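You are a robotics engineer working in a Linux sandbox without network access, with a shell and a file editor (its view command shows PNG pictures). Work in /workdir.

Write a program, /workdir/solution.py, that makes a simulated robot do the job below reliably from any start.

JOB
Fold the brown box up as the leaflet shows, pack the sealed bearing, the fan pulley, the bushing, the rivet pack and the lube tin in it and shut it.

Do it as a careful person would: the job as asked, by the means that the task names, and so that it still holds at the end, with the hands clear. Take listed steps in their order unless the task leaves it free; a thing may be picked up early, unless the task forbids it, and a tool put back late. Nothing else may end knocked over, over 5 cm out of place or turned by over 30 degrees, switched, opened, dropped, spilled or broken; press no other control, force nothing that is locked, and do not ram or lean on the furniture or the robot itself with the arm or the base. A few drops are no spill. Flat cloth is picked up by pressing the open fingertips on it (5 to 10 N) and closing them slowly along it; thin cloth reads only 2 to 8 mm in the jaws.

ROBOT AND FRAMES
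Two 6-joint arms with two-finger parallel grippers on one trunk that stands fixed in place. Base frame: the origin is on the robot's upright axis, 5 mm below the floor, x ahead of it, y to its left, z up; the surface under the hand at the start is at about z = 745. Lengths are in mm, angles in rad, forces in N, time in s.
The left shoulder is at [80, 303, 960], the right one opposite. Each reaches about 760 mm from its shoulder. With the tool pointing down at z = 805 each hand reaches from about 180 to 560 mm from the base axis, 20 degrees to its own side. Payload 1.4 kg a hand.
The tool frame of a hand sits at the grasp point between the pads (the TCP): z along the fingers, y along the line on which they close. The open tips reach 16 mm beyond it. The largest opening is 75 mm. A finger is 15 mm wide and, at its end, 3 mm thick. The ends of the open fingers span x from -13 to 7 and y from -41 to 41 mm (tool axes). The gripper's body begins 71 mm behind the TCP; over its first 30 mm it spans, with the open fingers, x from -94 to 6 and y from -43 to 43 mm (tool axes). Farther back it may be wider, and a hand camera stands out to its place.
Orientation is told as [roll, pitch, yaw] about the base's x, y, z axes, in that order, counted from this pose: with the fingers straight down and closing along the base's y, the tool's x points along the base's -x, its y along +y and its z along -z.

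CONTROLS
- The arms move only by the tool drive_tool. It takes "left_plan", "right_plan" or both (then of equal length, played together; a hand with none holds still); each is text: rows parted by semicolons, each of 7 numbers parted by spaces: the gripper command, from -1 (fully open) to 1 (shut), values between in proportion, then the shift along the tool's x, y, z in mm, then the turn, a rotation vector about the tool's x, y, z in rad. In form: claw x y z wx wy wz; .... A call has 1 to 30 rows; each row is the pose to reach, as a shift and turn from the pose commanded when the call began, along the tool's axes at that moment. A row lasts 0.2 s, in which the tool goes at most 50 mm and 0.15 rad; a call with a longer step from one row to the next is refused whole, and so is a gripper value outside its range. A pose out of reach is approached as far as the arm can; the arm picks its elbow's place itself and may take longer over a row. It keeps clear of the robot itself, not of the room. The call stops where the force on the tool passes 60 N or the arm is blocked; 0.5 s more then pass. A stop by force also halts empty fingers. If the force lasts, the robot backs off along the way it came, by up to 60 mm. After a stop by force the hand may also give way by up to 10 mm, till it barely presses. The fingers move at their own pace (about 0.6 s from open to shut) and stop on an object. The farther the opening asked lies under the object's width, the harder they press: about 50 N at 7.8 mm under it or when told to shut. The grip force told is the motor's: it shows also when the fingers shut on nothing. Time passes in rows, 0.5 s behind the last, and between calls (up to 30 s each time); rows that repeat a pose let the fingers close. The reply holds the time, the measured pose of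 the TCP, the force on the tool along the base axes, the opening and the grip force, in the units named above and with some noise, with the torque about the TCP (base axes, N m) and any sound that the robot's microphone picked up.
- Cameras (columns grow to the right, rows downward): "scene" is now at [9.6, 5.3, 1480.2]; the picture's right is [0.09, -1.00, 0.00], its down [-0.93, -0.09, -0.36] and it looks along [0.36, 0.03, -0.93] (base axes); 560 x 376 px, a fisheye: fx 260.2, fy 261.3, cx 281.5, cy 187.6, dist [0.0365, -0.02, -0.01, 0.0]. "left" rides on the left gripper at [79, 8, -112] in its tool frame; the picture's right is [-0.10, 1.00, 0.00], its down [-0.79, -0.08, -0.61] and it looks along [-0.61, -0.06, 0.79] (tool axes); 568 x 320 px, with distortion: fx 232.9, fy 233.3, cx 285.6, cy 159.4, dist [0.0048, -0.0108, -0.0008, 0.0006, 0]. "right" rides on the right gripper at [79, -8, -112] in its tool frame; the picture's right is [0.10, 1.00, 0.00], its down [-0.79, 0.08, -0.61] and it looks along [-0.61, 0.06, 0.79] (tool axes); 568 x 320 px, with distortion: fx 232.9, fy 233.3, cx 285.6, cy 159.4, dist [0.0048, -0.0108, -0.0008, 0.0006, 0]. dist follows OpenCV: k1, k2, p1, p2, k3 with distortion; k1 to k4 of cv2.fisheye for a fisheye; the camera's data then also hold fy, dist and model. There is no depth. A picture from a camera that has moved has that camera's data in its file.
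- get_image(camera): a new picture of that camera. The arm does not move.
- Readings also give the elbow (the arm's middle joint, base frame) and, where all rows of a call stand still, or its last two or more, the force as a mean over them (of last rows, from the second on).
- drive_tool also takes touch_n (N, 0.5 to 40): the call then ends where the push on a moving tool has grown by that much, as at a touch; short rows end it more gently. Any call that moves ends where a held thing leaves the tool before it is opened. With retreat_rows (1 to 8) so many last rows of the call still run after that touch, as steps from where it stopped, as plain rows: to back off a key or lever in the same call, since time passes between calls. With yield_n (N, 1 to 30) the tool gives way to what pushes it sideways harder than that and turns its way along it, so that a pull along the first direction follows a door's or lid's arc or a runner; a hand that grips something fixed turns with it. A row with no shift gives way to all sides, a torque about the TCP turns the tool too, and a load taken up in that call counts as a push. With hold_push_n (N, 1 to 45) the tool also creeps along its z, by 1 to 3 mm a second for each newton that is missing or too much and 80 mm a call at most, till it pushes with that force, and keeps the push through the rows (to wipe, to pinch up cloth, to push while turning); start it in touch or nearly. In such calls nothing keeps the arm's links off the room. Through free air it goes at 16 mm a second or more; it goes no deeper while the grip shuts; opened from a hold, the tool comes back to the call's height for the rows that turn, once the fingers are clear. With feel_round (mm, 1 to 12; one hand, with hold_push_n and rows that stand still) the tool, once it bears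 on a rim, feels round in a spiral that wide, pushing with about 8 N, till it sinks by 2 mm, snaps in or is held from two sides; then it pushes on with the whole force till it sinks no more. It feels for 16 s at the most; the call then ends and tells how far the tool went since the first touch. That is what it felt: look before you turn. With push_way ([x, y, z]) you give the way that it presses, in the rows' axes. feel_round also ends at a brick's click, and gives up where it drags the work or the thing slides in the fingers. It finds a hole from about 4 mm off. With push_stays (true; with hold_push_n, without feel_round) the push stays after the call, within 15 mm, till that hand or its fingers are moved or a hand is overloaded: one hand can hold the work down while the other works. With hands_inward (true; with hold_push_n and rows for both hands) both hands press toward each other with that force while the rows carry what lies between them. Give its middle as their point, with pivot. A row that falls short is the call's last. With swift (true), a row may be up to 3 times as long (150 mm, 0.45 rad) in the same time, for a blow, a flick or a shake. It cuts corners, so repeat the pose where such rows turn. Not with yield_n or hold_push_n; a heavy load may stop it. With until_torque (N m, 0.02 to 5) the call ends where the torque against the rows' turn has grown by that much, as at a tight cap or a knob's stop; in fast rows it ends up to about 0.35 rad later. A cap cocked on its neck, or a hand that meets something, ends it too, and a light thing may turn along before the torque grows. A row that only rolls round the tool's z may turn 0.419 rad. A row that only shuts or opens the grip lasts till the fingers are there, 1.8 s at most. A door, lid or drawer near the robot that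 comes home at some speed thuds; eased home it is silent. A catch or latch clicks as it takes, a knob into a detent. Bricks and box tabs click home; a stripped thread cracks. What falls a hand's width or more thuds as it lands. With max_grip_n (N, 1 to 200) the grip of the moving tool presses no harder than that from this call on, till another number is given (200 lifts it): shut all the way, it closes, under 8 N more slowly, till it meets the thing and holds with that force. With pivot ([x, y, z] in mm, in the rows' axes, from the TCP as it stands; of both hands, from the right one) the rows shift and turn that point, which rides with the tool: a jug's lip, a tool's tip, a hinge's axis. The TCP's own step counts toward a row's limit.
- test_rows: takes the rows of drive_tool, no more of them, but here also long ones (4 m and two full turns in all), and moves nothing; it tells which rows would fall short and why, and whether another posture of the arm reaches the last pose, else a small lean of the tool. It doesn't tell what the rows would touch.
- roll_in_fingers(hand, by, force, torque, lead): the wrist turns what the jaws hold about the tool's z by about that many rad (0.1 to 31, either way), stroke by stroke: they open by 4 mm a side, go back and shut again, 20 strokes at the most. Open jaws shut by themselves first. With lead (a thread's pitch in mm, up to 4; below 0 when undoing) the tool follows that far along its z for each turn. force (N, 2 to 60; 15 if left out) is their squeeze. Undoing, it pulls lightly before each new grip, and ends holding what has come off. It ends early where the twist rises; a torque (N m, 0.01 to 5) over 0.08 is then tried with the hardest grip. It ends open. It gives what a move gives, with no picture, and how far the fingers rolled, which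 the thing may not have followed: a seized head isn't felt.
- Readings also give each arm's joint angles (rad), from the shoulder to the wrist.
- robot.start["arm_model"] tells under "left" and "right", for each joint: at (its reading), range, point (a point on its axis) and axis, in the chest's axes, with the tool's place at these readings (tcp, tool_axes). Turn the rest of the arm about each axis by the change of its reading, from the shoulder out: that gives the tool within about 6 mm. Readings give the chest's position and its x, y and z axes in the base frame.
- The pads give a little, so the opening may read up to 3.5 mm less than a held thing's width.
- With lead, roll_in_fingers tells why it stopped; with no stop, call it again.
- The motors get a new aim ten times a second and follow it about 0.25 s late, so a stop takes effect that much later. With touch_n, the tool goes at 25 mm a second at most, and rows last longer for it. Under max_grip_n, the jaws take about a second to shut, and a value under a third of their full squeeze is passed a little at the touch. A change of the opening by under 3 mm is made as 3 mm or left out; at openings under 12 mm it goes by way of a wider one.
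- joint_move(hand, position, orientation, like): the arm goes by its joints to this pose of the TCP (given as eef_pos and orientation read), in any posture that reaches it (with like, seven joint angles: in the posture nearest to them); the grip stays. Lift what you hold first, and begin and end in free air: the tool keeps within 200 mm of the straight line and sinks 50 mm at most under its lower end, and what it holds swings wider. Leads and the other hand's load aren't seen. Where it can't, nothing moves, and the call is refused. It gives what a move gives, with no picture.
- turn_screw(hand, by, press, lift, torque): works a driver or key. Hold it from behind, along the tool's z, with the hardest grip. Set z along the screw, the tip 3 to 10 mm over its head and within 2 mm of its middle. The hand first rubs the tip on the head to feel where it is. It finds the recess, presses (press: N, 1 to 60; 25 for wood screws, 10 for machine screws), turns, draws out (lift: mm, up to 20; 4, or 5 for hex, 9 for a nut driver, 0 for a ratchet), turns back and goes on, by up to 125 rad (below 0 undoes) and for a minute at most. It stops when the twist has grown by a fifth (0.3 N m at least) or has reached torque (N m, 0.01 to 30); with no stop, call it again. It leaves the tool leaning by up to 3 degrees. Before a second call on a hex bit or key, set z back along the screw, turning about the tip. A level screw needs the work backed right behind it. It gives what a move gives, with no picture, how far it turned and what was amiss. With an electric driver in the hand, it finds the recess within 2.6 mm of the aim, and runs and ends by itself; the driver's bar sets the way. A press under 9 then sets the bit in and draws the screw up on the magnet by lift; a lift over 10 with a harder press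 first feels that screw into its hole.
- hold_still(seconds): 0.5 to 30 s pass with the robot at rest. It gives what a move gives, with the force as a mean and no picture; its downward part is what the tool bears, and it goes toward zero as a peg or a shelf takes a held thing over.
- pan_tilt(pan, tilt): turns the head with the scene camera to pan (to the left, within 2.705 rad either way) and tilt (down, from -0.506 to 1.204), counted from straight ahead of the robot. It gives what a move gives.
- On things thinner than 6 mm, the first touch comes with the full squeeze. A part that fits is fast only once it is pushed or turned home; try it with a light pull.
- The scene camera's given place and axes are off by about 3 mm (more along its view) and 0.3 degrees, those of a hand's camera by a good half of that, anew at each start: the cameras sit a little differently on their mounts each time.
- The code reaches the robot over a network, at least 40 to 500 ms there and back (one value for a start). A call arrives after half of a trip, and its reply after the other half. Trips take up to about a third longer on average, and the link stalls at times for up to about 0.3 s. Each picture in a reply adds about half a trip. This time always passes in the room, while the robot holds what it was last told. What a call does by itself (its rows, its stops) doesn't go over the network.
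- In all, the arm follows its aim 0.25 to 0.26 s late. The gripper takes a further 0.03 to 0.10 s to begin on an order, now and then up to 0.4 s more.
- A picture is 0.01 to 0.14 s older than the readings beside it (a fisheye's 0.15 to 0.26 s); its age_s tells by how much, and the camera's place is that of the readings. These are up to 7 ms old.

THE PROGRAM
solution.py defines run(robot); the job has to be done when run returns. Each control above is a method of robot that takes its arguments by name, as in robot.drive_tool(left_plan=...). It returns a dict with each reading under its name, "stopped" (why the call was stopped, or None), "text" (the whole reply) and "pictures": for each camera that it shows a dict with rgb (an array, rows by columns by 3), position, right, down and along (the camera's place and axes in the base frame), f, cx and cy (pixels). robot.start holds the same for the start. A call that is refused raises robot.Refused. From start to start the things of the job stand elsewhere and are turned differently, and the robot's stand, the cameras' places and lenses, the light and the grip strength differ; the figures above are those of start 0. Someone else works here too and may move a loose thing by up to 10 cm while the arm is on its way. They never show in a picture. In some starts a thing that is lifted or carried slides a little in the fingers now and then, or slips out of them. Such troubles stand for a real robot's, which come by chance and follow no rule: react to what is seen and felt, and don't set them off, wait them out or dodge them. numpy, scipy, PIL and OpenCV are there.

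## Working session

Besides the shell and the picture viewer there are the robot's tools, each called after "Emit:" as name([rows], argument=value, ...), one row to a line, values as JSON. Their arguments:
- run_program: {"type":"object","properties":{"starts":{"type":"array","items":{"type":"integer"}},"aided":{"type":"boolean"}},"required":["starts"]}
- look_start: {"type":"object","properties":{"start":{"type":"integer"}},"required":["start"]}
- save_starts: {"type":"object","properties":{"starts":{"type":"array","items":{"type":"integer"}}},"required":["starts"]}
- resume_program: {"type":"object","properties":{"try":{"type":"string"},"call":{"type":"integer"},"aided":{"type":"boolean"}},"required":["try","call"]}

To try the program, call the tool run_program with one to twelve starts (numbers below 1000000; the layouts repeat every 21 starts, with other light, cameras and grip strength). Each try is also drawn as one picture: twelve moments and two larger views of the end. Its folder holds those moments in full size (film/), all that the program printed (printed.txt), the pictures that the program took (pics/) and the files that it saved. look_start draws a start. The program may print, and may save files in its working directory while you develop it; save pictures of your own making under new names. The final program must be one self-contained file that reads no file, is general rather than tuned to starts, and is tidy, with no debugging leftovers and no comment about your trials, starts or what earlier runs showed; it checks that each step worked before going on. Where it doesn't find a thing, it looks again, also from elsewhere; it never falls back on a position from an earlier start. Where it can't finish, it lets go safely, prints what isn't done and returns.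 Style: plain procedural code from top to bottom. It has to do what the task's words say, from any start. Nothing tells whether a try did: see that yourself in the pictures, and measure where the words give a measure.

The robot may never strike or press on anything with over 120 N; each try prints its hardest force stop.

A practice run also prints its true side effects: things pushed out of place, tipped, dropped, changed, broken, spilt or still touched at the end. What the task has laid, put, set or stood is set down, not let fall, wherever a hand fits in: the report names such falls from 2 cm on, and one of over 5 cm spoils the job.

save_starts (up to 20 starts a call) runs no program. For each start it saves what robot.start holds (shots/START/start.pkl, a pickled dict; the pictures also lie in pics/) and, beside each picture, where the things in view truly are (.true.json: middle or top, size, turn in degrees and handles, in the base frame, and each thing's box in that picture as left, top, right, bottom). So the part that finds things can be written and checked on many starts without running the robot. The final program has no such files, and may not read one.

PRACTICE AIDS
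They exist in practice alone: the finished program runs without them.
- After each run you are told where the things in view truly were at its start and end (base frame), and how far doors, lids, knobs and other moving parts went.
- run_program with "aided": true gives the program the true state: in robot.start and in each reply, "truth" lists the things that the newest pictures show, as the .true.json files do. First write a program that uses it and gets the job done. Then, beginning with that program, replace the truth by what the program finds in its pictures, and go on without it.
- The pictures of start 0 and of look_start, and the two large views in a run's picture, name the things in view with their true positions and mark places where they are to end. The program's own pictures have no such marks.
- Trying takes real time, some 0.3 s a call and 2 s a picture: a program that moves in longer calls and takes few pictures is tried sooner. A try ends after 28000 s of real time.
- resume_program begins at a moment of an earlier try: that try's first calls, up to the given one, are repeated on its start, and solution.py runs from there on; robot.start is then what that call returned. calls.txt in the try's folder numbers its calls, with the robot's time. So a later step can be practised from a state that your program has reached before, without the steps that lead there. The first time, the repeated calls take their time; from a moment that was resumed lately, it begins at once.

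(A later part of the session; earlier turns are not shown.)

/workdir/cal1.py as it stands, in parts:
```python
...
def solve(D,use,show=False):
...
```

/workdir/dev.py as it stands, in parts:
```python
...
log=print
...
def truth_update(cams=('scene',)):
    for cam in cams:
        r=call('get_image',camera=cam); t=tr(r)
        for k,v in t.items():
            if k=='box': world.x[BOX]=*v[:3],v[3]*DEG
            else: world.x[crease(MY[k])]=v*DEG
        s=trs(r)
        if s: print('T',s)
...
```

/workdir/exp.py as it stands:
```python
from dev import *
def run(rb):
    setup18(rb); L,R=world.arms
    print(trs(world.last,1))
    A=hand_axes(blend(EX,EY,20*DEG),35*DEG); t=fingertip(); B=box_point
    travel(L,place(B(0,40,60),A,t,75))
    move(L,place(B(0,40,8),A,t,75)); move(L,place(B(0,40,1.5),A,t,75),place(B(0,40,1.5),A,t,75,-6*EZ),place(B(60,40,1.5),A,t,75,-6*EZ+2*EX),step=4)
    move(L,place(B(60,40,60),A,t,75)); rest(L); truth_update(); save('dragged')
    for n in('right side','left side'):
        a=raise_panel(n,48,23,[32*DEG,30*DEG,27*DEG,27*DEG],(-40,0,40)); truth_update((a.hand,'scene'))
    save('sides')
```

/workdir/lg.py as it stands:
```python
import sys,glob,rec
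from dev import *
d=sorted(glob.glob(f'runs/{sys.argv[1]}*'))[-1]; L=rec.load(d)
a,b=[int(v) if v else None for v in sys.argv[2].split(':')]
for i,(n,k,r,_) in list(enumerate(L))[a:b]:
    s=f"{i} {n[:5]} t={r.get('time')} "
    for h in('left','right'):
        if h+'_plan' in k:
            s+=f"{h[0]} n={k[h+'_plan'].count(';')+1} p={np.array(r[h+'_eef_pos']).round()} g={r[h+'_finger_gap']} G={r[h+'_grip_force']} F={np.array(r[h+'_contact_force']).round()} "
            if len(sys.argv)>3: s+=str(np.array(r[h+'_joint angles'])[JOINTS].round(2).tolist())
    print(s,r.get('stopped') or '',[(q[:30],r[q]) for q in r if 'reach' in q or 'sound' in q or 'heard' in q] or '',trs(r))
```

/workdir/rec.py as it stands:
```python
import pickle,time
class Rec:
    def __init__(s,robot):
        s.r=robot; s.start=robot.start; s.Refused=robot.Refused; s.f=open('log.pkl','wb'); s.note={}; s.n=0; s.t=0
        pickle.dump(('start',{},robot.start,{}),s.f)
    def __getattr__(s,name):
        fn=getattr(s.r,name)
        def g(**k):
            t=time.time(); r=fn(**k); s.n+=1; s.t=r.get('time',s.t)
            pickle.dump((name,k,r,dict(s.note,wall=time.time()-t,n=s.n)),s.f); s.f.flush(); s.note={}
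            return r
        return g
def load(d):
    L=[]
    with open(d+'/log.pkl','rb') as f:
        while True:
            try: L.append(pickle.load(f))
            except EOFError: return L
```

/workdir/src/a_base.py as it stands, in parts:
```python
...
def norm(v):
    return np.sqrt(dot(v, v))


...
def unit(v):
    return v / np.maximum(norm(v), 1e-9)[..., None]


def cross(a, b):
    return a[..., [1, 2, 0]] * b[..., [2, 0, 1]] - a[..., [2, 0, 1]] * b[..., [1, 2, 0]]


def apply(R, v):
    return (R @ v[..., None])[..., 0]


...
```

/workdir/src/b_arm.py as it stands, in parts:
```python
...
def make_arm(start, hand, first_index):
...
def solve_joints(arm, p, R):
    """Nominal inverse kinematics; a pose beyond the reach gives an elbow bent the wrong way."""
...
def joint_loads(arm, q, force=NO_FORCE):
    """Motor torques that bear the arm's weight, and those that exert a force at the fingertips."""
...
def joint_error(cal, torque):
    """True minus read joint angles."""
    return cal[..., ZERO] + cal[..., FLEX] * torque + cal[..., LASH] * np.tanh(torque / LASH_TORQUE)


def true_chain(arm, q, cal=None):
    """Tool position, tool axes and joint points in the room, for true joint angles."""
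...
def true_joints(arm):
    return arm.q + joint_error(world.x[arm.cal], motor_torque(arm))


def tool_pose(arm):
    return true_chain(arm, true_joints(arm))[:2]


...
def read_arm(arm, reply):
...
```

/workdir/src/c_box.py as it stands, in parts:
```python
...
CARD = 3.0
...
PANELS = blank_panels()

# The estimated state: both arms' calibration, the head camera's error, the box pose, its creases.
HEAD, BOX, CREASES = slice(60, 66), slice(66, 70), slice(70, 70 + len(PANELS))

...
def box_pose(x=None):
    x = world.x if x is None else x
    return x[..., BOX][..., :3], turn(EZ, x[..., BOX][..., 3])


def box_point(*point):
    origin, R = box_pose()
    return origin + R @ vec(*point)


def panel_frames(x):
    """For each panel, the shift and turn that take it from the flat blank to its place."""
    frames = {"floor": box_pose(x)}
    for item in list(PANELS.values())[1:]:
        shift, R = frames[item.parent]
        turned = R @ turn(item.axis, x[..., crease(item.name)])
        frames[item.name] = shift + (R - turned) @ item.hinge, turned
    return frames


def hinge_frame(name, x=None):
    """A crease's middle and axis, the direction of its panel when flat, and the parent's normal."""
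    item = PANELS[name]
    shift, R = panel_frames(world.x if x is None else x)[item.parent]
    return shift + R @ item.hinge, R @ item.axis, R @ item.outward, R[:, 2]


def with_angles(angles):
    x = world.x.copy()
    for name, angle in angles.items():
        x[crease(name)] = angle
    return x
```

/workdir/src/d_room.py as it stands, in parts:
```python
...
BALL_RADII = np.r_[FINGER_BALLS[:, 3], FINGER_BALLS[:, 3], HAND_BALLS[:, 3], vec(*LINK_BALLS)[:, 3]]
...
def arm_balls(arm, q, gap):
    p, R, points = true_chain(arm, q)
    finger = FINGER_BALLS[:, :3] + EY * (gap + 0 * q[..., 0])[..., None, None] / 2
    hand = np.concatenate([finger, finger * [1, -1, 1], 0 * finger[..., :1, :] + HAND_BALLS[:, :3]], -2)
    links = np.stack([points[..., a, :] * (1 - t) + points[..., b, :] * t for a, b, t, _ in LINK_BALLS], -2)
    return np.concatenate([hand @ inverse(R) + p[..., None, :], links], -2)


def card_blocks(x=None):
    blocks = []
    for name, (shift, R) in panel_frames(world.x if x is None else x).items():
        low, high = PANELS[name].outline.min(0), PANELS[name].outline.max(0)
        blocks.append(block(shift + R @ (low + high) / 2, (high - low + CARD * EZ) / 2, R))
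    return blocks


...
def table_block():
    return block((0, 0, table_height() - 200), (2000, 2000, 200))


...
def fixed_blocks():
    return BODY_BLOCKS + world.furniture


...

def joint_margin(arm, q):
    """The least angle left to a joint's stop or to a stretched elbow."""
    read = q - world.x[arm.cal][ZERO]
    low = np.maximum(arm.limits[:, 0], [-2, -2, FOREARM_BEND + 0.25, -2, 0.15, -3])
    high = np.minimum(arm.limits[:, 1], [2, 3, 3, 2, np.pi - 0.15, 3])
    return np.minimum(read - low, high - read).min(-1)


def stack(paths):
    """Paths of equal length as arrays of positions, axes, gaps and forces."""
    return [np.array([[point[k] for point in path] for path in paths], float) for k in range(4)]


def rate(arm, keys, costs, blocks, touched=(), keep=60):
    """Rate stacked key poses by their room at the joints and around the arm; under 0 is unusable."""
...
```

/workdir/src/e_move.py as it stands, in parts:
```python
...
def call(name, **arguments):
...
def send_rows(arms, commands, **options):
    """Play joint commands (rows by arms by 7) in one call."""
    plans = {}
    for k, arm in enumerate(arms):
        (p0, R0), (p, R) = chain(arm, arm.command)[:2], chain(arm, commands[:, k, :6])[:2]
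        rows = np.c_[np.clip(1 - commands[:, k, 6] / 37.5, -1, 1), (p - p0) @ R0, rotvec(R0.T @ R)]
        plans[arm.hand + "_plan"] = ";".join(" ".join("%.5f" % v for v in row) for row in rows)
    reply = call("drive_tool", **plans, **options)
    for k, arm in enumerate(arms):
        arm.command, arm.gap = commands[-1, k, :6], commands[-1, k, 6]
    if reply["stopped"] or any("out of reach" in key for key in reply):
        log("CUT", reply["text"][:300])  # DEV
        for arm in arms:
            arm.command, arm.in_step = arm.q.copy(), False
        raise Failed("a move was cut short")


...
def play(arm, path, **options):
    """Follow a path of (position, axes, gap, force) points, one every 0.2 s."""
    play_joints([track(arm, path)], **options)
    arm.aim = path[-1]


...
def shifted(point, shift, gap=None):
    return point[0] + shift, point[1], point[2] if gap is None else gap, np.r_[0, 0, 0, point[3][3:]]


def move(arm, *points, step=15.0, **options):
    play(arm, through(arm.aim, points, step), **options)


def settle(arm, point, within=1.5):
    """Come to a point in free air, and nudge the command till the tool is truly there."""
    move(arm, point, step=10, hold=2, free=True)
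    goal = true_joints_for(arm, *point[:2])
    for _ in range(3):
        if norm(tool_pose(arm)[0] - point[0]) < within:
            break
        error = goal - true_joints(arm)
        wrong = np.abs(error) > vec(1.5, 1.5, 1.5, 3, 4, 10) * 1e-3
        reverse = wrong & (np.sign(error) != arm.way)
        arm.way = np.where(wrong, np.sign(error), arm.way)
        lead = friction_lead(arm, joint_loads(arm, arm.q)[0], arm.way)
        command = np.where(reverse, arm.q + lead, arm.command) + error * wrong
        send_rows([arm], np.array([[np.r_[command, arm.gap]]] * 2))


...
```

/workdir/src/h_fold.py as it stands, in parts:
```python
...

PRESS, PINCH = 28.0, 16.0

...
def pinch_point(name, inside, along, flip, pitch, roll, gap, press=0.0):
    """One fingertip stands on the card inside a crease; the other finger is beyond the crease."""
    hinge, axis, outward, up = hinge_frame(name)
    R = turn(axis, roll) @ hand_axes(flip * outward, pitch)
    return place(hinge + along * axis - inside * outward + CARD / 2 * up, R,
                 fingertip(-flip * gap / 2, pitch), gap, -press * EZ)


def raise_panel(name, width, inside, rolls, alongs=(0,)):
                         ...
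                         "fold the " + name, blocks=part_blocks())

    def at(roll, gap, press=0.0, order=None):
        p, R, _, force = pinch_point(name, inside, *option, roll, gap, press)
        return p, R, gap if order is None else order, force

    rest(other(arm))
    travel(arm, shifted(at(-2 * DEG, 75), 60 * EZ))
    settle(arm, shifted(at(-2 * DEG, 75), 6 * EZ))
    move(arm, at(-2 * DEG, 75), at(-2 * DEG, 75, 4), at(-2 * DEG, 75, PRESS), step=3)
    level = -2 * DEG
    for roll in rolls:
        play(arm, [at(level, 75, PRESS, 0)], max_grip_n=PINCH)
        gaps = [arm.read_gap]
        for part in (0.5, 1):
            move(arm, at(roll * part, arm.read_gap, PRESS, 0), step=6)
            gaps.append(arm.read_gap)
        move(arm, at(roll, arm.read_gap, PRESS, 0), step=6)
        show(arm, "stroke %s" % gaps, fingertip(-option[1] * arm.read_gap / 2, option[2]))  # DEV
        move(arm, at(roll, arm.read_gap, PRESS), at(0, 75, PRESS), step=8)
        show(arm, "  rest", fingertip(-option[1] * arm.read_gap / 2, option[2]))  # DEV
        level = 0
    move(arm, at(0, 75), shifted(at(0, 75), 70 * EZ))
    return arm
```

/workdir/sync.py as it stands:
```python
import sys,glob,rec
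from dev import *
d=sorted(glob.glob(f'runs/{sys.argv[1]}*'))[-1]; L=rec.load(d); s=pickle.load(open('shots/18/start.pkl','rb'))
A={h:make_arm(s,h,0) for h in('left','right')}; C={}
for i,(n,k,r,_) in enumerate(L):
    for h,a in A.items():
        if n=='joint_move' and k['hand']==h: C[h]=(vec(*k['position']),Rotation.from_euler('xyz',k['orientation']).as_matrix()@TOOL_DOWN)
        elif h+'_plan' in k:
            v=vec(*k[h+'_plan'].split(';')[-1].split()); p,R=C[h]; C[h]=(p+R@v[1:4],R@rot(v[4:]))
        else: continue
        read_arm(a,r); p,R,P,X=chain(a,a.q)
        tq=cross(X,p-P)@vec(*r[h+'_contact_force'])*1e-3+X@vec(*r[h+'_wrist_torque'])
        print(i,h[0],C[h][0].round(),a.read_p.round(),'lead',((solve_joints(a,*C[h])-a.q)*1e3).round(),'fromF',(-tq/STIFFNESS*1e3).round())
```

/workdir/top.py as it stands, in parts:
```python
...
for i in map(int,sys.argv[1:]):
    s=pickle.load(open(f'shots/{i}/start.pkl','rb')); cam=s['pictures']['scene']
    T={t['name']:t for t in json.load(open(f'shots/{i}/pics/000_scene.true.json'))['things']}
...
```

```bash
cd /workdir && python3 - <<'E'
s=open('src/d_room.py').read()
a=s.index('def joint_margin'); b=s.index('def stack')
s=s[:a]+'''def joint_margin(arm, q):
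    """The least angle left to a joint's stop; 150 mm of spare reach count as one rad."""
    read = q - world.x[arm.cal][ZERO]
    low = np.maximum(arm.limits[:, 0], [-2, -2, 0, -2, 0.15, -3])
    high = np.minimum(arm.limits[:, 1], [2, 3, 3, 2, np.pi - 0.15, 3])
    bend = q[..., 2] - FOREARM_BEND
    spare = (UPPER_ARM + FOREARM) * bend * np.abs(bend) / 8
    return np.minimum(np.minimum(read - low, high - read).min(-1), spare / 150)


'''+s[b:]
open('src/d_room.py','w').write(s)
E
cat > t2.py <<'E'
from dev import *
import dev
dev.log=lambda *a:None
s=pickle.load(open('shots/18/start.pkl','rb'))
world.arms=[make_arm(s,'left',0),make_arm(s,'right',30)]; world.x=np.zeros(85); world.furniture=[]; world.parts={}
def R(name,alongs,roll,inside=23):
    def keys(along, flip, pitch):
        at=lambda *state:pinch_point(name, inside, along, flip, pitch, *state)
        return [shifted(at(0, 75), 55 * EZ), at(-2 * DEG, 75, 35), at(roll, 70, 35), at(roll, 20, 35)]
    O=list(product(alongs, (1, -1), np.arange(-20, 41, 10) * DEG)); K=stack([keys(*o) for o in O]); c=vec(*[abs(o[2]-.2)/4 for o in O])
    r=np.array([rate(a,K,c,fixed_blocks(),[table_block()]) for a in world.arms]); w,b=np.unravel_index(r.argmax(),r.shape)
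    return '   .   ' if r.max()<0 else '%s%3d %.1f'%('LR'[w],round(O[b][2]/DEG),r.max()-2+c[b])
for name,al,roll in(('right side',(-40,0,40),32),('left side',(-40,0,40),32),('right wing',(-30,0,30),32),('left wing',(-30,0,30),32),('wall top',(0,),50),('flap',(-40,0,40),38)):
    print(name,'  y=',list(range(-350,151,100)))
    for x in range(340,530,30):
        o=[]
        for y in range(-350,151,100):
            world.x[BOX]=x,y,742,0; o.append(R(name,al,roll*DEG))
        print(x,' | '.join(o))
E
time python3 t2.py
```

```text
right side   y= [-350, -250, -150, -50, 50, 150]
340 R 10 1.0 | R 10 1.0 | R 10 1.0 | R 10 1.0 | L 10 1.0 | L 10 1.0
370 R 10 1.0 | R 10 1.0 | R 10 1.0 | R 10 1.0 | L 10 1.0 | L 10 1.0
400 R 10 1.0 | R 10 1.0 | R 10 1.0 | R 20 1.0 | L 20 1.0 | L 10 1.0
430 R 10 1.0 | R 10 1.0 | R 30 1.0 | R 40 1.0 | L 40 1.0 | L 30 1.0
460 R 10 0.1 | R 10 0.1 | R 40 0.2 | R 40 0.1 | L 40 0.1 | L 40 0.2
490    .    |    .    |    .    |    .    |    .    |    .   
520    .    |    .    |    .    |    .    |    .    |    .   
left side   y= [-350, -250, -150, -50, 50, 150]
340    .    |    .    |    .    |    .    |    .    |    .   
370 R-20 0.5 |    .    |    .    |    .    |    .    |    .   
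400 R-20 1.0 | R-20 1.0 | R-20 0.9 | R-10 0.3 | L-10 0.3 | L-20 0.9
430 R-10 1.0 | R-10 1.0 | R  0 0.9 | R 10 0.4 | L 10 0.4 | L  0 0.9
460 R-10 1.0 | R-10 1.0 | R-10 1.0 | R 20 0.9 | L 20 0.9 | L-10 1.0
490 R-20 0.8 | R-20 0.8 | R 30 1.0 | R 30 1.0 | L 30 1.0 | L 30 1.0
520 R-20 0.1 | R-20 0.1 | R 40 0.8 | R 40 0.8 | L 40 0.8 | L 40 0.8
right wing   y= [-350, -250, -150, -50, 50, 150]
340 R 10 1.0 | L 10 1.0 | L 10 1.0 | L 10 1.0 | L 10 1.0 | L 10 1.0
370 R 10 1.0 | L 20 1.0 | L 10 1.0 | L 10 1.0 | L 10 1.0 | L 10 1.0
400 R 10 1.0 | L 30 1.0 | L 10 1.0 | L 10 1.0 | L 10 1.0 | L 10 1.0
430 R 30 1.0 | R 40 0.9 | L 30 1.0 | L 10 1.0 | L 10 1.0 | L 10 1.0
460 R 40 0.4 |    .    | L 40 0.3 | L 40 0.4 | L 10 0.2 | L 40 0.4
490    .    |    .    |    .    |    .    |    .    |    .   
520    .    |    .    |    .    |    .    |    .    |    .   
left wing   y= [-350, -250, -150, -50, 50, 150]
340    .    |    .    |    .    |    .    |    .    | L-20 0.6
370    .    |    .    |    .    |    .    |    .    | L-10 1.0
400 R-10 0.6 |    .    | L-10 0.6 | L-20 1.0 | L-20 0.9 | L-10 1.0
430 R  0 0.8 | R 10 0.6 | L 10 0.8 | L  0 1.0 | L-10 1.0 | L  0 1.0
460 R 20 1.0 | R 20 0.7 | L 20 1.0 | L-10 1.0 | L-10 1.0 | L 20 1.0
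490 R 40 1.0 | R 40 0.8 | L 40 1.0 | L 40 1.0 | L-20 0.4 | L 40 0.8
520 R 40 0.6 | R 40 0.3 | L 40 0.6 | L 40 0.2 |    .    | L-20 0.1
wall top   y= [-350, -250, -150, -50, 50, 150]
340 R  0 1.0 | R 10 1.0 | R  0 1.0 | R  0 0.6 |    .    | L-10 1.0
370 R 10 1.0 | R 10 1.0 | R 10 1.0 | R 10 1.0 |    .    | L  0 1.0
400 R 10 1.0 | R 10 1.0 | R 10 1.0 | R 10 1.0 |    .    | L 10 1.0
430 R 10 1.0 | R 10 1.0 | R 10 1.0 | R 20 1.0 |    .    | L 10 1.0
460 R 10 1.0 | R 10 1.0 | R 10 1.0 | R 20 1.0 | R 30 0.0 | L 20 1.0
490 R 10 1.0 | R 10 1.0 | R 10 1.0 | R 30 1.0 | R 40 0.2 | L 30 1.0
520 R 20 1.0 | R 10 1.0 | R 20 1.0 | R 30 1.0 | R 40 0.5 | L 30 1.0
flap   y= [-350, -250, -150, -50, 50, 150]
340 R 10 1.0 | R 10 0.2 | L 10 1.0 | L 10 1.0 | L 10 1.0 | L 10 1.0
370 R 10 1.0 | L 20 0.4 | L 10 1.0 | L 10 1.0 | L 10 1.0 | L 10 1.0
400 R 10 1.0 | L 20 0.6 | L 10 1.0 | L 10 1.0 | L 10 1.0 | L 10 1.0
430 R 10 1.0 | R 20 0.6 | L 10 1.0 | L 10 1.0 | L 10 1.0 | L 10 1.0
460 R 10 1.0 | L 40 1.0 | L 10 1.0 | L 10 1.0 | L 10 1.0 | L 10 1.0
490 R 10 1.0 | L 30 0.8 | L 20 1.0 | L 10 1.0 | L 10 1.0 | L 10 1.0
520 R 20 1.0 | R 40 0.8 | L 20 1.0 | L 10 1.0 | L 10 1.0 | L 10 1.0
real	0m18.504s
user	0m18.657s
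sys	0m0.036s
```

```bash
cd /workdir && python3 - <<'E'
s=open('src/e_move.py').read()
s=s.replace('''def settle(''','''def grip(arm, gap, force):
    """Work the fingers alone; returns the opening that they come to."""
    send_rows([arm], np.array([[np.r_[arm.command, gap]]]), max_grip_n=force)
    arm.aim = (*arm.aim[:2], gap, arm.aim[3])
    return arm.read_gap


def settle(''')
s=s.replace('''log("CUT", reply["text"][:300])''','''log("CUT", reply["stopped"], [reply[key] for key in reply if "out of reach" in key])''')
open('src/e_move.py','w').write(s)
s=open('src/h_fold.py').read()
s=s.replace('PRESS, PINCH = 28.0, 16.0','PRESS, PINCH = 34.0, 24.0').replace('6 * EZ))','10 * EZ))')
s=s.replace('''        play(arm, [at(level, 75, PRESS, 0)], max_grip_n=PINCH)
        gaps = [arm.read_gap]
''','''        gaps = [grip(arm, 0, PINCH if level else 16), arm.read_grip]
''').replace('''        move(arm, at(roll, arm.read_gap, PRESS, 0), step=6)
''','')
open('src/h_fold.py','w').write(s)
s=open('exp.py').read()
s=s.replace('B(60,40','B(42,25')
open('exp.py','w').write(s)
E
cat > solution.py <<'E'
import sys,traceback
sys.path.insert(0,'/workdir')
import rec, exp
def run(robot):
    try: exp.run(rec.Rec(robot))
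    except Exception as e: print('EXC',repr(e),[f'{f.name}:{f.lineno}' for f in traceback.extract_tb(e.__traceback__)[1:]])
E
```

```text
(no output)
```

Emit:
run_program(starts=[18], aided=true)

```text
start 18: the program ran to its end; ended at 45 s after 21 calls; force stops 0; side effects: spares box is still touched; picture: runs/014_start18/film.png
truly, at the start (base frame, mm): brown box middle [380.0, -100.0, 742.0], turned 5.0 degrees; sealed bearing middle [631.0, -260.0, 748.0], turned 115.0 degrees; brown box inside top [380.0, -98.0, 743.0], turned 5.0 degrees; fan pulley middle [410.0, -363.0, 751.0], turned 34.0 degrees; bushing middle [295.0, -346.0, 749.0], turned -121.0 degrees; rivet pack middle [462.0, 314.0, 750.0], turned -128.0 degrees; lube tin middle [443.0, 445.0, 750.0], turned -180.0 degrees; brown box wall top middle [393.0, -243.0, 742.0], turned to -0.0 degrees (shut 90.0, open 0.0); brown box inner wall middle [395.0, -270.0, 742.0], turned to 0.0 degrees (shut 90.0, open 0.0); brown box lid middle [361.0, 125.0, 742.0], turned to 0.0 degrees (shut 90.0, open 0.0); brown box front wall middle [390.0, -216.0, 742.0], turned to -0.0 degrees (shut 90.0, open 0.0); brown box back wall middle [371.0, 15.0, 742.0], turned to -0.0 degrees (shut 90.0, open 0.0); brown box left lid wing middle [246.0, 119.0, 742.0], turned to 0.0 degrees (shut 90.0, open 0.0); brown box left front ear middle [265.0, -228.0, 742.0], turned to -0.0 degrees (shut 90.0, open 0.0); brown box left back ear middle [246.0, 4.0, 742.0], turned to 0.0 degrees (shut 90.0, open 0.0); brown box lid flap middle [352.0, 231.0, 742.0], turned to 0.0 degrees (shut 90.0, open 0.0)
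truly, at the end (base frame, mm): brown box middle [430.0, -118.0, 742.0], turned 6.0 degrees; sealed bearing middle [631.0, -260.0, 748.0], turned 115.0 degrees; brown box inside top [430.0, -116.0, 743.0], turned 6.0 degrees; fan pulley middle [410.0, -363.0, 751.0], turned 34.0 degrees; bushing middle [295.0, -346.0, 749.0], turned -121.0 degrees; rivet pack middle [462.0, 314.0, 750.0], turned -128.0 degrees; lube tin middle [443.0, 445.0, 750.0], turned -180.0 degrees; brown box right side middle [555.0, -105.0, 742.0], turned to 0.1 degrees (shut 90.0, open 0.0); brown box right front ear middle [567.0, -222.0, 742.0], turned to 0.0 degrees (shut 90.0, open 0.0); brown box front wall middle [442.0, -233.0, 742.0], turned to 0.0 degrees (shut 90.0, open 0.0); brown box right back ear middle [543.0, 10.0, 742.0], turned to 0.1 degrees (shut 90.0, open 0.0); brown box back wall middle [418.0, -2.0, 742.0], turned to 0.0 degrees (shut 90.0, open 0.0); brown box wall top middle [444.0, -260.0, 742.0], turned to -0.0 degrees (shut 90.0, open 0.0); brown box inner wall middle [447.0, -287.0, 742.0], turned to -0.0 degrees (shut 90.0, open 0.0); brown box left side middle [305.0, -130.0, 742.0], turned to 0.0 degrees (shut 90.0, open 0.0); brown box left front ear middle [317.0, -247.0, 742.0], turned to 0.0 degrees (shut 90.0, open 0.0)
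truly, parts that move: brown box wall top turns from 90 (shut) to 0 (open) degrees: -0 at the start, -0 to -0 on the way, -0 at the end; brown box inner wall turns from 90 (shut) to 0 (open) degrees: 0 at the start, 0 to 0 on the way, -0 at the end; brown box lid turns from 90 (shut) to 0 (open) degrees: 0 at the start, 0 to 0 on the way, 0 at the end; brown box front wall turns from 90 (shut) to 0 (open) degrees: -0 at the start, -0 to -0 on the way, 0 at the end; brown box back wall turns from 90 (shut) to 0 (open) degrees: -0 at the start, -0 to -0 on the way, 0 at the end; brown box left lid wing turns from 90 (shut) to 0 (open) degrees: 0 at the start, 0 to 0 on the way, 0 at the end; brown box left front ear turns from 90 (shut) to 0 (open) degrees: -0 at the start, -0 to -0 on the way, 0 at the end; brown box left back ear turns from 90 (shut) to 0 (open) degrees: 0 at the start, 0 to 0 on the way, 0 at the end
T box=(380,-100,742,5,0)
F=0 Fl=0 I=0 Lbe=0 Lfe=0 Lid=0 Ls=0 Lw=0 T=0 box=(380,-100,742,5,0)
T box=(425,-109,742,5,0)
CK dragged calls 12 t 22.1
choose fold the right side right [0.0, -1.0, 0.52] 0.84
CUT stopped in row 5 (right hand): the arm was blocked (hand on something outside); the commanded pose is now the measured one []
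EXC Failed('a move was cut short') ['run:10', 'raise_panel:49', 'move:124', 'play:89', 'play_joints:71', 'send_rows:52']
```

```bash
cd /workdir && python3 lg.py 014 13: q; python3 sync.py 014 | tail -9
```

```text
13 drive t=26.6 r n=17 p=[ 538. -103.  818.] g=75.0 G=0.0 F=[-5. -1.  0.] [0.28, 1.05, 0.91, 1.07, 1.0, -1.27]   box=(425,-109,742,5,0)
14 drive t=28.9 r n=8 p=[ 535. -103.  770.] g=75.0 G=0.0 F=[ 1. -0.  2.] [0.29, 1.1, 1.0, 0.92, 1.0, -1.27]   
15 drive t=30.1 r n=2 p=[ 540. -102.  771.] g=75.0 G=0.1 F=[-4. -1.  1.] [0.29, 1.11, 0.98, 0.92, 1.0, -1.27]   
16 drive t=31.2 r n=2 p=[ 535. -104.  772.] g=75.0 G=0.1 F=[ 6.  1. -1.] [0.29, 1.1, 1.0, 0.93, 1.0, -1.27]   
17 drive t=32.4 r n=2 p=[ 539. -102.  778.] g=75.0 G=0.0 F=[ 0.  0. -2.] [0.29, 1.09, 1.0, 0.92, 1.0, -1.27]   
18 drive t=34.9 r n=9 p=[ 540. -103.  749.] g=75.0 G=0.3 F=[ 2. -1. 30.] [0.29, 1.14, 1.02, 0.86, 1.01, -1.3]   box=(434,-108,742,7,0)
19 drive t=40.6 r n=1 p=[ 540. -103.  749.] g=74.7 G=25.0 F=[ 3. -0. 34.] [0.29, 1.14, 1.02, 0.86, 1.01, -1.3]   
20 drive t=42.7 r n=5 p=[ 517. -110.  754.] g=36.6 G=0.1 F=[ 1.  1. 29.] [0.32, 0.83, 1.63, 0.3, 1.11, -1.27]   box=(439,-110,742,6,0)
21 drive t=44.9 r n=5 p=[ 490. -115.  763.] g=0.0 G=2.3 F=[-3. -1.  5.] [0.36, 0.66, 2.09, -0.26, 1.19, -1.27] stopped in row 5 (right hand): the arm was blocked (hand on something outside); the commanded pose is now the measured one  box=(429,-118,742,6,0)
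13 r [542. -94. 813.] [ 538. -103.  818.] lead [  8.  27. -28. -14. -20. -15.] fromF [  -4.   -8.  -17. -130.    2.  -27.]
14 r [528. -98. 753.] [ 535. -103.  770.] lead [  8.  35.   3. -12. -20. -12.] fromF [ 2. 14.  8. 11.  4. -1.]
15 r [533. -97. 763.] [ 540. -102.  771.] lead [  8.  23.  -8.  16. -20. -12.] fromF [ -6.  -5. -12. -86.   9. -14.]
16 r [535. -96. 790.] [ 535. -104.  772.] lead [  8. -37.   5.  10. -20. -11.] fromF [ 10.  10.  21. 143. -30.  26.]
17 r [553. -90. 802.] [ 539. -102.  778.] lead [  8. -31. -28. -15. -20. -11.] fromF [  0. -12.  -5.  -0. -13.  -0.]
18 r [ 488. -143.  634.] [ 540. -103.  749.] lead [  6. 189.  92. -86. 156. -65.] fromF [ 13. 179.  89. -22. 151. -55.]
19 r [ 488. -143.  634.] [ 540. -103.  749.] lead [  6. 189.  91. -85. 156. -65.] fromF [  9. 199. 102.  -1. 179. -64.]
20 r [ 406. -173.  656.] [ 517. -110.  754.] lead [ -0. 168. 105. 154. 142.   8.] fromF [ -5. 167.  99. 200. 127.   6.]
21 r [ 300. -195.  650.] [ 490. -115.  763.] lead [  8. 200. 118. 413.  70.  65.] fromF [-2. 19.  3.  8. 12.  1.]
```

```bash
cd /workdir && python3 - <<'E'
s=open('src/c_box.py').read()
s=s.replace('''# The estimated state: both arms' calibration, the head camera's error, the box pose, its creases.
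HEAD, BOX, CREASES = slice(60, 66), slice(66, 70), slice(70, 70 + len(PANELS))''','''# The estimated state: both arms' calibration, the head camera's error, and the box's pose,
# its size against the drawing and its crease angles.
HEAD, BOX, SIZE, CREASES = slice(60, 66), slice(66, 70), 70, slice(71, 71 + len(PANELS))''')
s=s.replace('''    return origin + R @ vec(*point)
''','''    return origin + world.x[SIZE] * R @ vec(*point)
''')
s=s.replace('shift + (R - turned) @ item.hinge, turned','shift + x[..., SIZE, None] * ((R - turned) @ item.hinge), turned')
s=s.replace('return shift + R @ item.hinge, R @ item.axis','return shift + world.x[SIZE] * R @ item.hinge, R @ item.axis')
s=s.replace('''def with_angles''','''def panel_point(name, point, x=None):
    """Where a point of the flat blank is now."""
    shift, R = panel_frames(world.x if x is None else x)[name]
    return shift + world.x[SIZE] * R @ point


def with_angles''')
open('src/c_box.py','w').write(s)
s=open('src/d_room.py').read()
s=s.replace('''        low, high = PANELS[name].outline.min(0), PANELS[name].outline.max(0)
''','''        outline = world.x[SIZE] * PANELS[name].outline
        low, high = outline.min(0), outline.max(0)
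''')
open('src/d_room.py','w').write(s)
E
cat > src/f_see.py <<'E'
# ---------------------------------------------------------------- cameras

# Corners of a finger (y counted from its pad) and of the gripper's body, in the tool frame.
FINGER_CORNERS = vec((7, 0, 16), (7, 3.5, 16), (-7, 0, 16), (-7, 3.5, 16), (-57, 0, -32), (-57, 19, -32),
                     (7, 13, -15), (7, 0, -60), (7, 29, -60), (-90, 0, -62), (-90, 30, -62))
BODY_CORNERS = vec(*product((6, -94), (-44, 44), (-69, -100)))
VIEW_SPREAD = vec(0.4, 0.4, 0.4, 1e-3, 1e-3, 1e-3)      # what the model misses of a single view


def camera_axes(picture):
    return Rotation.from_matrix(np.array([picture[k] for k in ("right", "down", "along")]).T).as_matrix()


def make_view(picture, arm=None):
    colour = cv2.GaussianBlur(picture["rgb"].astype(np.float32), (0, 0), 0.6) + 4
    view = SimpleNamespace(
        picture=picture, arm=arm, colour=colour, position=np.array(picture["position"]),
        axes=camera_axes(picture), hidden=np.zeros(colour.shape[:2], np.float32),
        warmth=(colour[..., 0] - colour[..., 2]) / (colour[..., 0] + colour[..., 2]))
    view.balls = np.vstack([np.c_[arm_balls(item, true_joints(item), item.read_gap), BALL_RADII + 8]
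                            for item in world.arms if item is not arm])
    if arm:
        R = view.axes @ arm.camera[1].T
        view.q = solve_joints(arm, view.position - R @ arm.camera[0], R)
        view.torque = joint_loads(arm, view.q)[0] + STIFFNESS * (arm.command - view.q)
        finger = FINGER_CORNERS + EY * arm.read_gap / 2
        for corners in (finger, finger * [1, -1, 1], BODY_CORNERS):
            pixels = lens(picture, (corners - arm.camera[0]) @ arm.camera[1])
            cv2.fillConvexPoly(view.hidden, cv2.convexHull(np.int32(pixels)), 1)
        view.hidden = cv2.dilate(view.hidden, np.ones((11, 11)))
    return view


def take_view(arm=None):
    name = arm.hand if arm else "scene"
    world.robot.note = snapshot()  # DEV
    return make_view(call("get_image", camera=name)["pictures"][name], arm)


def lens(picture, local):
    """Pixels of points given in a camera's axes."""
    k = picture["dist"]
    if picture["model"] == "fisheye":
        radius = np.maximum(norm(local[..., :2]), 1e-9)
        angle = np.arctan2(radius, local[..., 2])
        flat = local[..., :2] * (angle * np.polyval([*k[::-1], 1], angle ** 2) / radius)[..., None]
    else:
        flat = local[..., :2] / np.maximum(local[..., 2], 0.4 * norm(local))[..., None]
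        square, skew = dot(flat, flat)[..., None], vec(k[3], k[2])
        flat = flat * (np.polyval([k[4], k[1], k[0], 1], square) + 2 * dot(flat, skew)[..., None]) \
            + square * skew
    return flat * [picture["f"], picture["fy"]] + [picture["cx"], picture["cy"]]


def camera_pose(view, x, error=np.zeros(6)):
    """A camera's true place and axes."""
    if view.arm:
        cal = x[..., view.arm.cal]
        p, R, _ = true_chain(view.arm, view.q + joint_error(cal, view.torque), cal)
        p, R, error = p + R @ view.arm.camera[0], R @ view.arm.camera[1], error + cal[..., MOUNT]
    else:
        p, R, error = view.position, view.axes, error + x[..., HEAD]
    return p + apply(R, error[..., :3]), R @ rot(error[..., 3:])


def project(view, points, pose=None):
    p, R = pose or camera_pose(view, world.x)
    return lens(view.picture, (points - p[..., None, :]) @ R)


def sample(image, pixels, outside=0.0):
    """Image values at pixel places of any shape."""
    flat = np.float32(pixels).reshape(-1, 2)
    rows = np.resize(flat, (len(flat) // 4096 + 1, 4096, 2))
    values = cv2.remap(image, rows, None, cv2.INTER_LINEAR, borderValue=[outside] * 3)
    return values.reshape(-1, *image.shape[2:])[:len(flat)].reshape(pixels.shape[:-1] + image.shape[2:])


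def behind_balls(origin, points, balls):
    rays, offsets = unit(points - origin), balls[:, :3] - origin
    along = rays @ offsets.T
    return ((dot(offsets, offsets) - along ** 2 < balls[:, 3] ** 2) & (along > 0)
            & (along < norm(points - origin)[..., None] + balls[:, 3])).any(-1)


# ---------------------------------------------------------------- following the card

def edge_points():
    """Points along the outlines of all panels: place, outward direction and panel number."""
    found = []
    for item in PANELS.values():
        for a, b in zip(item.outline, np.roll(item.outline, -1, 0)):
            count = int((norm(b - a) - 3) / 5)
            for t in (np.arange(count) - (count - 1) / 2) * 5:
                point = (a + b) / 2 + t * unit(b - a)
                on_tab = point[1] < -192 and 36 < abs(point[0]) < 77
                if not on_tab:
                    found.append(np.r_[point, cross(unit(b - a), EZ), item.index])
    found = np.array(found)
    return found[:, :3], found[:, 3:6], found[:, 6].astype(int)


EDGE_POINTS, EDGE_OUTWARD, EDGE_PANEL = edge_points()


def card_points(x, points, panels):
    frames = list(panel_frames(x).values())
    shift, R = np.stack([f[0] for f in frames], -2), np.stack([f[1] for f in frames], -3)
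    return shift[..., panels, :] + x[..., SIZE, None, None] * apply(R[..., panels, :, :], points)


def first_panel(origin, points, x):
    """The number of the panel that the ray through each point meets first, or -1."""
    nearest, number = np.full(len(points), np.inf), np.full(len(points), -1)
    for name, (shift, R) in panel_frames(x).items():
        outline = x[SIZE] * PANELS[name].outline
        start, rays = (origin - shift) @ R, (points - origin) @ R
        depth = -start[2] / (rays[:, 2] + 1e-9)
        outward = cross(np.roll(outline, -1, 0) - outline, EZ)
        met = ((start + depth[:, None] * rays) @ outward.T <= dot(outline, outward)).all(1) \
            & (depth > 0) & (depth < nearest)
        nearest[met], number[met] = depth[met], PANELS[name].index
    return number


def visible_edges(view, x, pose):
    """The edge points that a view shows, with their pixels, normals and what lies beyond them."""
    origin = pose[0]
    middle, outward, normal = card_points(x, EDGE_POINTS + np.array([0 * EDGE_OUTWARD, EDGE_OUTWARD,
                                                                     0 * EDGE_OUTWARD + EZ]), EDGE_PANEL)
    outward, normal, ray = outward - middle, normal - middle, unit(middle - origin)
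    away = unit(cross(ray, cross(outward, normal))) * np.sign(dot(ray, normal))[:, None]
    face = CARD / 2 * np.sign(dot(away, normal))[:, None]
    points = middle + face * normal
    pixels = project(view, points, pose)
    tangent = project(view, points + cross(outward, normal), pose) - pixels
    across = unit(tangent[:, ::-1] * [1, -1])
    across *= np.sign(dot(across, project(view, points + away, pose) - pixels))[:, None]
    margin = (1.5 + 2.5 * norm(middle - origin) / view.picture["f"])[:, None] * away
    inner, outer, farther = (first_panel(origin, middle + k * margin, x) for k in (-0.7, 0.7, 1.6))
    balls = np.vstack([view.balls] + [np.r_[part.centre, norm(part.size) / 2] for part in world.parts.values()])
    seen = (inner == EDGE_PANEL) & (outer == farther) & (sample(view.hidden, pixels, 1) == 0) \
        & ~behind_balls(origin, points, balls)
    return SimpleNamespace(points=(EDGE_POINTS + face * EZ)[seen], panel=EDGE_PANEL[seen],
                           pixels=pixels[seen], across=across[seen], beyond=outer[seen])


def find_edges(view, edges, reach):
    """How many pixels outside each expected edge the picture shows one; NaN where it shows none."""
    steps = np.arange(-reach.max() - 3, reach.max() + 3.01, 0.5)
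    spots = edges.pixels[:, None] + steps[:, None] * edges.across[:, None]
    warmth, red, hidden = sample(view.warmth, spots), sample(view.colour[..., 0], spots), \
        sample(view.hidden, spots, 1) > 0
    usable = ~hidden[:, :-8] & ~hidden[:, 8:] & (np.abs(steps[4:-4]) <= reach[:, None] + 1)
    drop = warmth[:, :-8] - warmth[:, 8:]
    rim = usable & (drop > 0.15) & (warmth[:, :-8] > 0.08) & (edges.beyond < 0)[:, None]
    score = np.maximum(red[:, 2:-6] - red[:, 6:-2], 0) * rim
    best = np.clip(score.argmax(1), 1, score.shape[1] - 2)
    before, peak, after = (score[np.arange(len(best)), best + k] for k in (-1, 0, 1))
    offset = steps[best + 4] + 0.25 * (before - after) / np.minimum(before - 2 * peak + after, -1e-6)
    return np.where((peak > 4) & (peak >= np.maximum(before, after)) & (before * after > 0), offset, np.nan)


def fit_view(view):
    """Correct the state by the card edges in a view; returns the share of them that fit."""
    size = len(world.x)
    prior = np.diag(np.r_[np.zeros(size), VIEW_SPREAD ** 2])
    prior[:size, :size] = world.spread
    nudge = np.diag(0.01 * np.sqrt(prior.diagonal()) + 1e-7)
    start, change = np.r_[world.x, np.zeros(6)], np.zeros(size + 6)
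    for limit in (32, 32, 20, 14, 8, 5, 3, 3):
        x = start + change
        edges = visible_edges(view, x[:size], camera_pose(view, x[:size], x[size:]))
        if len(edges.panel) < 15:
            return 0.0
        moved = project(view, card_points(x + nudge, edges.points, edges.panel),
                        camera_pose(view, x + nudge, (x + nudge)[:, size:]))
        slope = dot(moved - edges.pixels, edges.across).T / nudge.diagonal()
        reach = np.clip(3 * np.sqrt(dot(slope @ prior, slope)), 3, limit)
        offset = find_edges(view, edges, reach)
        found = np.isfinite(offset)
        slope, scale = slope[found], reach[found] / 5
        wanted = offset[found] + slope @ change
        for _ in range(5):
            weight = 1 / (scale ** 2 + (wanted - slope @ change) ** 2) / 8
            gain = np.linalg.solve(np.eye(size + 6) + prior @ (slope.T * weight) @ slope, prior)
            change = gain @ (slope.T * weight) @ wanted
    fitting = np.abs(wanted - slope @ change) < 1.2
    share = fitting.sum() / max((edges.beyond < 0).sum(), 30)
    view.edges, view.offset, view.rms = edges, offset, np.median(np.abs(wanted - slope @ change))  # DEV
    if share > 0.35 and fitting.mean() > 0.7:
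        world.x, world.spread = (start + change)[:size], (gain + gain.T)[:size, :size] / 2
        return share
    return 0.0


def loosen(where, spread):
    """Allow for a change in a part of the state."""
    index = np.arange(len(world.x))[where]
    world.spread[index, index] += np.square(spread)


def begin(robot):
    world.robot, world.parts, world.furniture = robot, {}, []
    world.arms = [make_arm(robot.start, "left", 0), make_arm(robot.start, "right", len(CAL_MEAN))]
    world.x = np.r_[CAL_MEAN, CAL_MEAN, np.zeros(6), 430, 0, 744, 0, 1, np.zeros(len(PANELS))]
    world.spread = np.diag(np.r_[CAL_SPREAD, CAL_SPREAD, 3, 3, 4, np.full(3, 0.005), 8, 8, 8, 0.04, 0.015,
                                 np.full(len(PANELS), 1e-3)] ** 2)
    for arm in world.arms:
        picture = robot.start["pictures"][arm.hand]
        arm.camera = (picture["position"] - arm.read_p) @ arm.read_R, arm.read_R.T @ camera_axes(picture)


E
cat >> dev.py <<'E'
def snapshot(): return {'world':pickle.dumps({k:v for k,v in vars(world).items() if k not in('robot','last','views')})}
def overlay(view,k=2):
    im=cv2.resize(view.picture['rgb'][...,::-1],None,fx=k,fy=k,interpolation=cv2.INTER_CUBIC)
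    cs,_=cv2.findContours(cv2.resize(np.uint8(view.hidden>0),None,fx=k,fy=k),cv2.RETR_LIST,cv2.CHAIN_APPROX_NONE); cv2.drawContours(im,cs,-1,(255,0,255),1)
    e=getattr(view,'edges',None) or visible_edges(view,world.x,camera_pose(view,world.x)); off=getattr(view,'offset',np.zeros(len(e.panel)))
    for p,o,b in zip(e.pixels,off,e.beyond):
        cv2.circle(im,tuple(np.int32(((p+.5)*k-.5)*16)),20,(0,255,0) if abs(o)<1.2 else (0,0,255) if np.isfinite(o) else (255,255,0) if b>=0 else (0,255,255),-1,cv2.LINE_AA,4)
    return im[::-1,::-1].copy() if view.arm else im
def sheet(ims,n=2,f='v/a.png'):
    h=max(i.shape[0] for i in ims); w=max(i.shape[1] for i in ims); ims=[np.pad(i,((0,h-i.shape[0]),(0,w-i.shape[1]),(0,0))) for i in ims]
    while len(ims)%n: ims.append(ims[0]*0)
    cv2.imwrite(f,np.vstack([np.hstack(ims[i:i+n]) for i in range(0,len(ims),n)]))
E
cat > t3.py <<'E'
from dev import *
import rec,time
L=rec.load('runs/006_start18'); begin(SimpleNamespace(start=L[0][2])); world.x[BOX]=383,-97,744,6*DEG
print([a.camera[0] for a in world.arms])
ims=[];C={};k=0
v=make_view(L[0][2]['pictures']['scene']); print(fit_view(v),world.x[BOX],world.x[SIZE]); ims.append(overlay(v))
for i,(n,kw,r,note) in enumerate(L):
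    for a in world.arms:
        h=a.hand
        if 'left_eef_pos' in r: read_arm(a,r)
        if n=='joint_move' and kw['hand']==h: C[h]=(vec(*kw['position']),Rotation.from_euler('xyz',kw['orientation']).as_matrix()@TOOL_DOWN)
        elif h+'_plan' in kw:
            u=vec(*kw[h+'_plan'].split(';')[-1].split()); p,R=C.get(h,(a.read_p,a.read_R)); C[h]=(p+R@u[1:4],R@rot(u[4:]))
        if h in C: a.command=solve_joints(a,*C[h])
        if n=='get_image' and kw['camera']==h:
            t=time.time(); v=make_view(r['pictures'][h],a); c,Rb=box_pose(); p0=Rb.T@(tool_pose(a)[0]-c); s=fit_view(v); c,Rb=box_pose(); p1=Rb.T@(tool_pose(a)[0]-c)
            k+=1
            if k%36<12 or k%5==0 or s==0: print(i,h[0],'%.2f %.2f'%(s,getattr(v,'rms',9)),p1-p0,'%.4f'%world.x[SIZE],'%.2fs'%(time.time()-t))
            if k in(1,5,40): ims.append(overlay(v))
for a in world.arms: print(world.x[a.cal]*np.where(CAL_SPREAD<1,1e3,1)); print(np.sqrt(world.spread.diagonal()[a.cal])*np.where(CAL_SPREAD<1,1e3,1))
print(world.x[BOX],world.x[69]/DEG)
sheet([cv2.resize(i,None,fx=.7,fy=.7,interpolation=cv2.INTER_AREA) for i in ims])
E
python3 t3.py
```

```text
[array([  79.2,    9.3, -111.3]), array([  78.2,   -7.9, -113.2])]
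0.9826839826839827 [380.8 -93.6 743.8   0.1] 1.0034732238717656
104 l 0.98 0.15 [ 2.3 12.7  6.6] 1.0048 0.14s
107 l 0.95 0.18 [ 5.1 -1.2  1.2] 1.0033 0.17s
110 l 0.68 0.32 [-1.8  2.5 -0.6] 1.0088 0.17s
113 l 0.89 0.22 [0.9 1.2 1.2] 1.0099 0.16s
116 l 0.94 0.16 [0.4 0.6 0.1] 1.0109 0.14s
119 l 0.97 0.31 [-0.2 -1.5 -0.1] 1.0087 0.17s
122 l 0.00 0.44 [0. 0. 0.] 1.0087 0.16s
125 l 0.79 0.42 [ 0.6  0.5 -2. ] 1.0075 0.12s
129 l 0.94 0.26 [ 0.3  0.5 -0.5] 1.0072 0.19s
132 l 0.88 0.14 [-0.1 -0.  -0.6] 1.0063 0.18s
135 l 0.85 0.23 [-0.2 -0.3 -0.4] 1.0058 0.16s
141 l 0.00 1.00 [0. 0. 0.] 1.0089 0.18s
147 l 0.53 0.38 [-0.6  0.6 -0. ] 1.0084 0.17s
163 l 0.00 1.39 [0. 0. 0.] 1.0109 0.16s
178 l 0.00 0.22 [0. 0. 0.] 1.0109 0.12s
193 l 0.83 0.49 [ 0.  -0.  -0.2] 1.0111 0.17s
210 l 0.81 0.17 [ 0.1 -0.   0.1] 1.0111 0.17s
213 l 0.89 0.19 [-0.  -0.1 -0.3] 1.0109 0.19s
235 r 0.93 0.11 [ 6.3  0.  -7.2] 1.0109 0.17s
239 r 0.90 0.19 [0.2 2.7 3.7] 1.0107 0.15s
242 r 0.98 0.10 [ 0.4 -2.2  3. ] 1.0104 0.13s
245 r 0.90 0.22 [-0.5 -0.5 -0.6] 1.0105 0.16s
248 r 0.89 0.25 [-0.5  0.8  1. ] 1.0101 0.18s
251 r 0.91 0.23 [0.9 0.4 0.9] 1.0099 0.16s
254 r 0.90 0.46 [-0.1  0.4  0.6] 1.0101 0.15s
258 r 0.89 0.35 [-0.2 -0.  -0.2] 1.0100 0.15s
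262 r 0.94 0.21 [-0.  -0.1  0.4] 1.0102 0.16s
265 r 0.97 0.42 [0.4 0.1 0. ] 1.0102 0.18s
268 r 0.91 0.45 [-0.2 -0.1 -0. ] 1.0103 0.19s
277 r 0.86 0.13 [-0.5 -0.1 -0.5] 1.0092 0.17s
292 r 0.84 0.17 [0.1 0.  0.3] 1.0084 0.15s
308 r 0.97 0.30 [0.  0.1 0.1] 1.0077 0.16s
323 r 0.94 0.24 [0. 0. 0.] 1.0076 0.15s
338 r 0.94 0.19 [-0.1 -0.1 -0. ] 1.0076 0.13s
345 r 0.95 0.30 [-0.1 -0.  -0. ] 1.0072 0.18s
[ -3.2 -19.1   4.9  49.6   5.7 -21.4   0.2  -0.6  -0.7  -5.1  -0.3  -1.2  -2.5  -0.   -1.   -0.5  -0.8  -0.9   9.4   3.2  -5.7   3.1  -4.7  -0.   -1.5   3.   -1.6   0.2   0.6   1.5]
[5.5 3.2 3.7 3.7 1.2 3.2 0.1 0.1 0.1 0.6 0.9 1.  0.6 0.5 1.  0.5 0.6 0.7 4.2 3.9 3.3 1.6 2.3 0.1 0.5 0.3 0.4 0.9 1.9 2.4]
[ 24.1 -10.1   9.1  36.5  41.8 -48.2  -1.2  -0.9  -0.4  -4.3  -4.   -3.6  -2.4  -1.   -1.   -2.1  -1.3   0.   10.9   8.9  -0.4 -10.2 -14.7   0.   -1.8  -0.9   0.4  -0.   -1.6  -0.5]
[5.4 4.  3.3 2.8 1.1 3.1 0.5 0.1 0.1 1.  2.2 2.7 0.4 1.  1.  0.5 0.6 0.6 4.1 3.9 3.3 1.7 1.8 0.1 0.4 0.4 0.4 0.9 1.9 2.4]
[379.3 -96.4 743.    0.1] 5.3102252616803085
```

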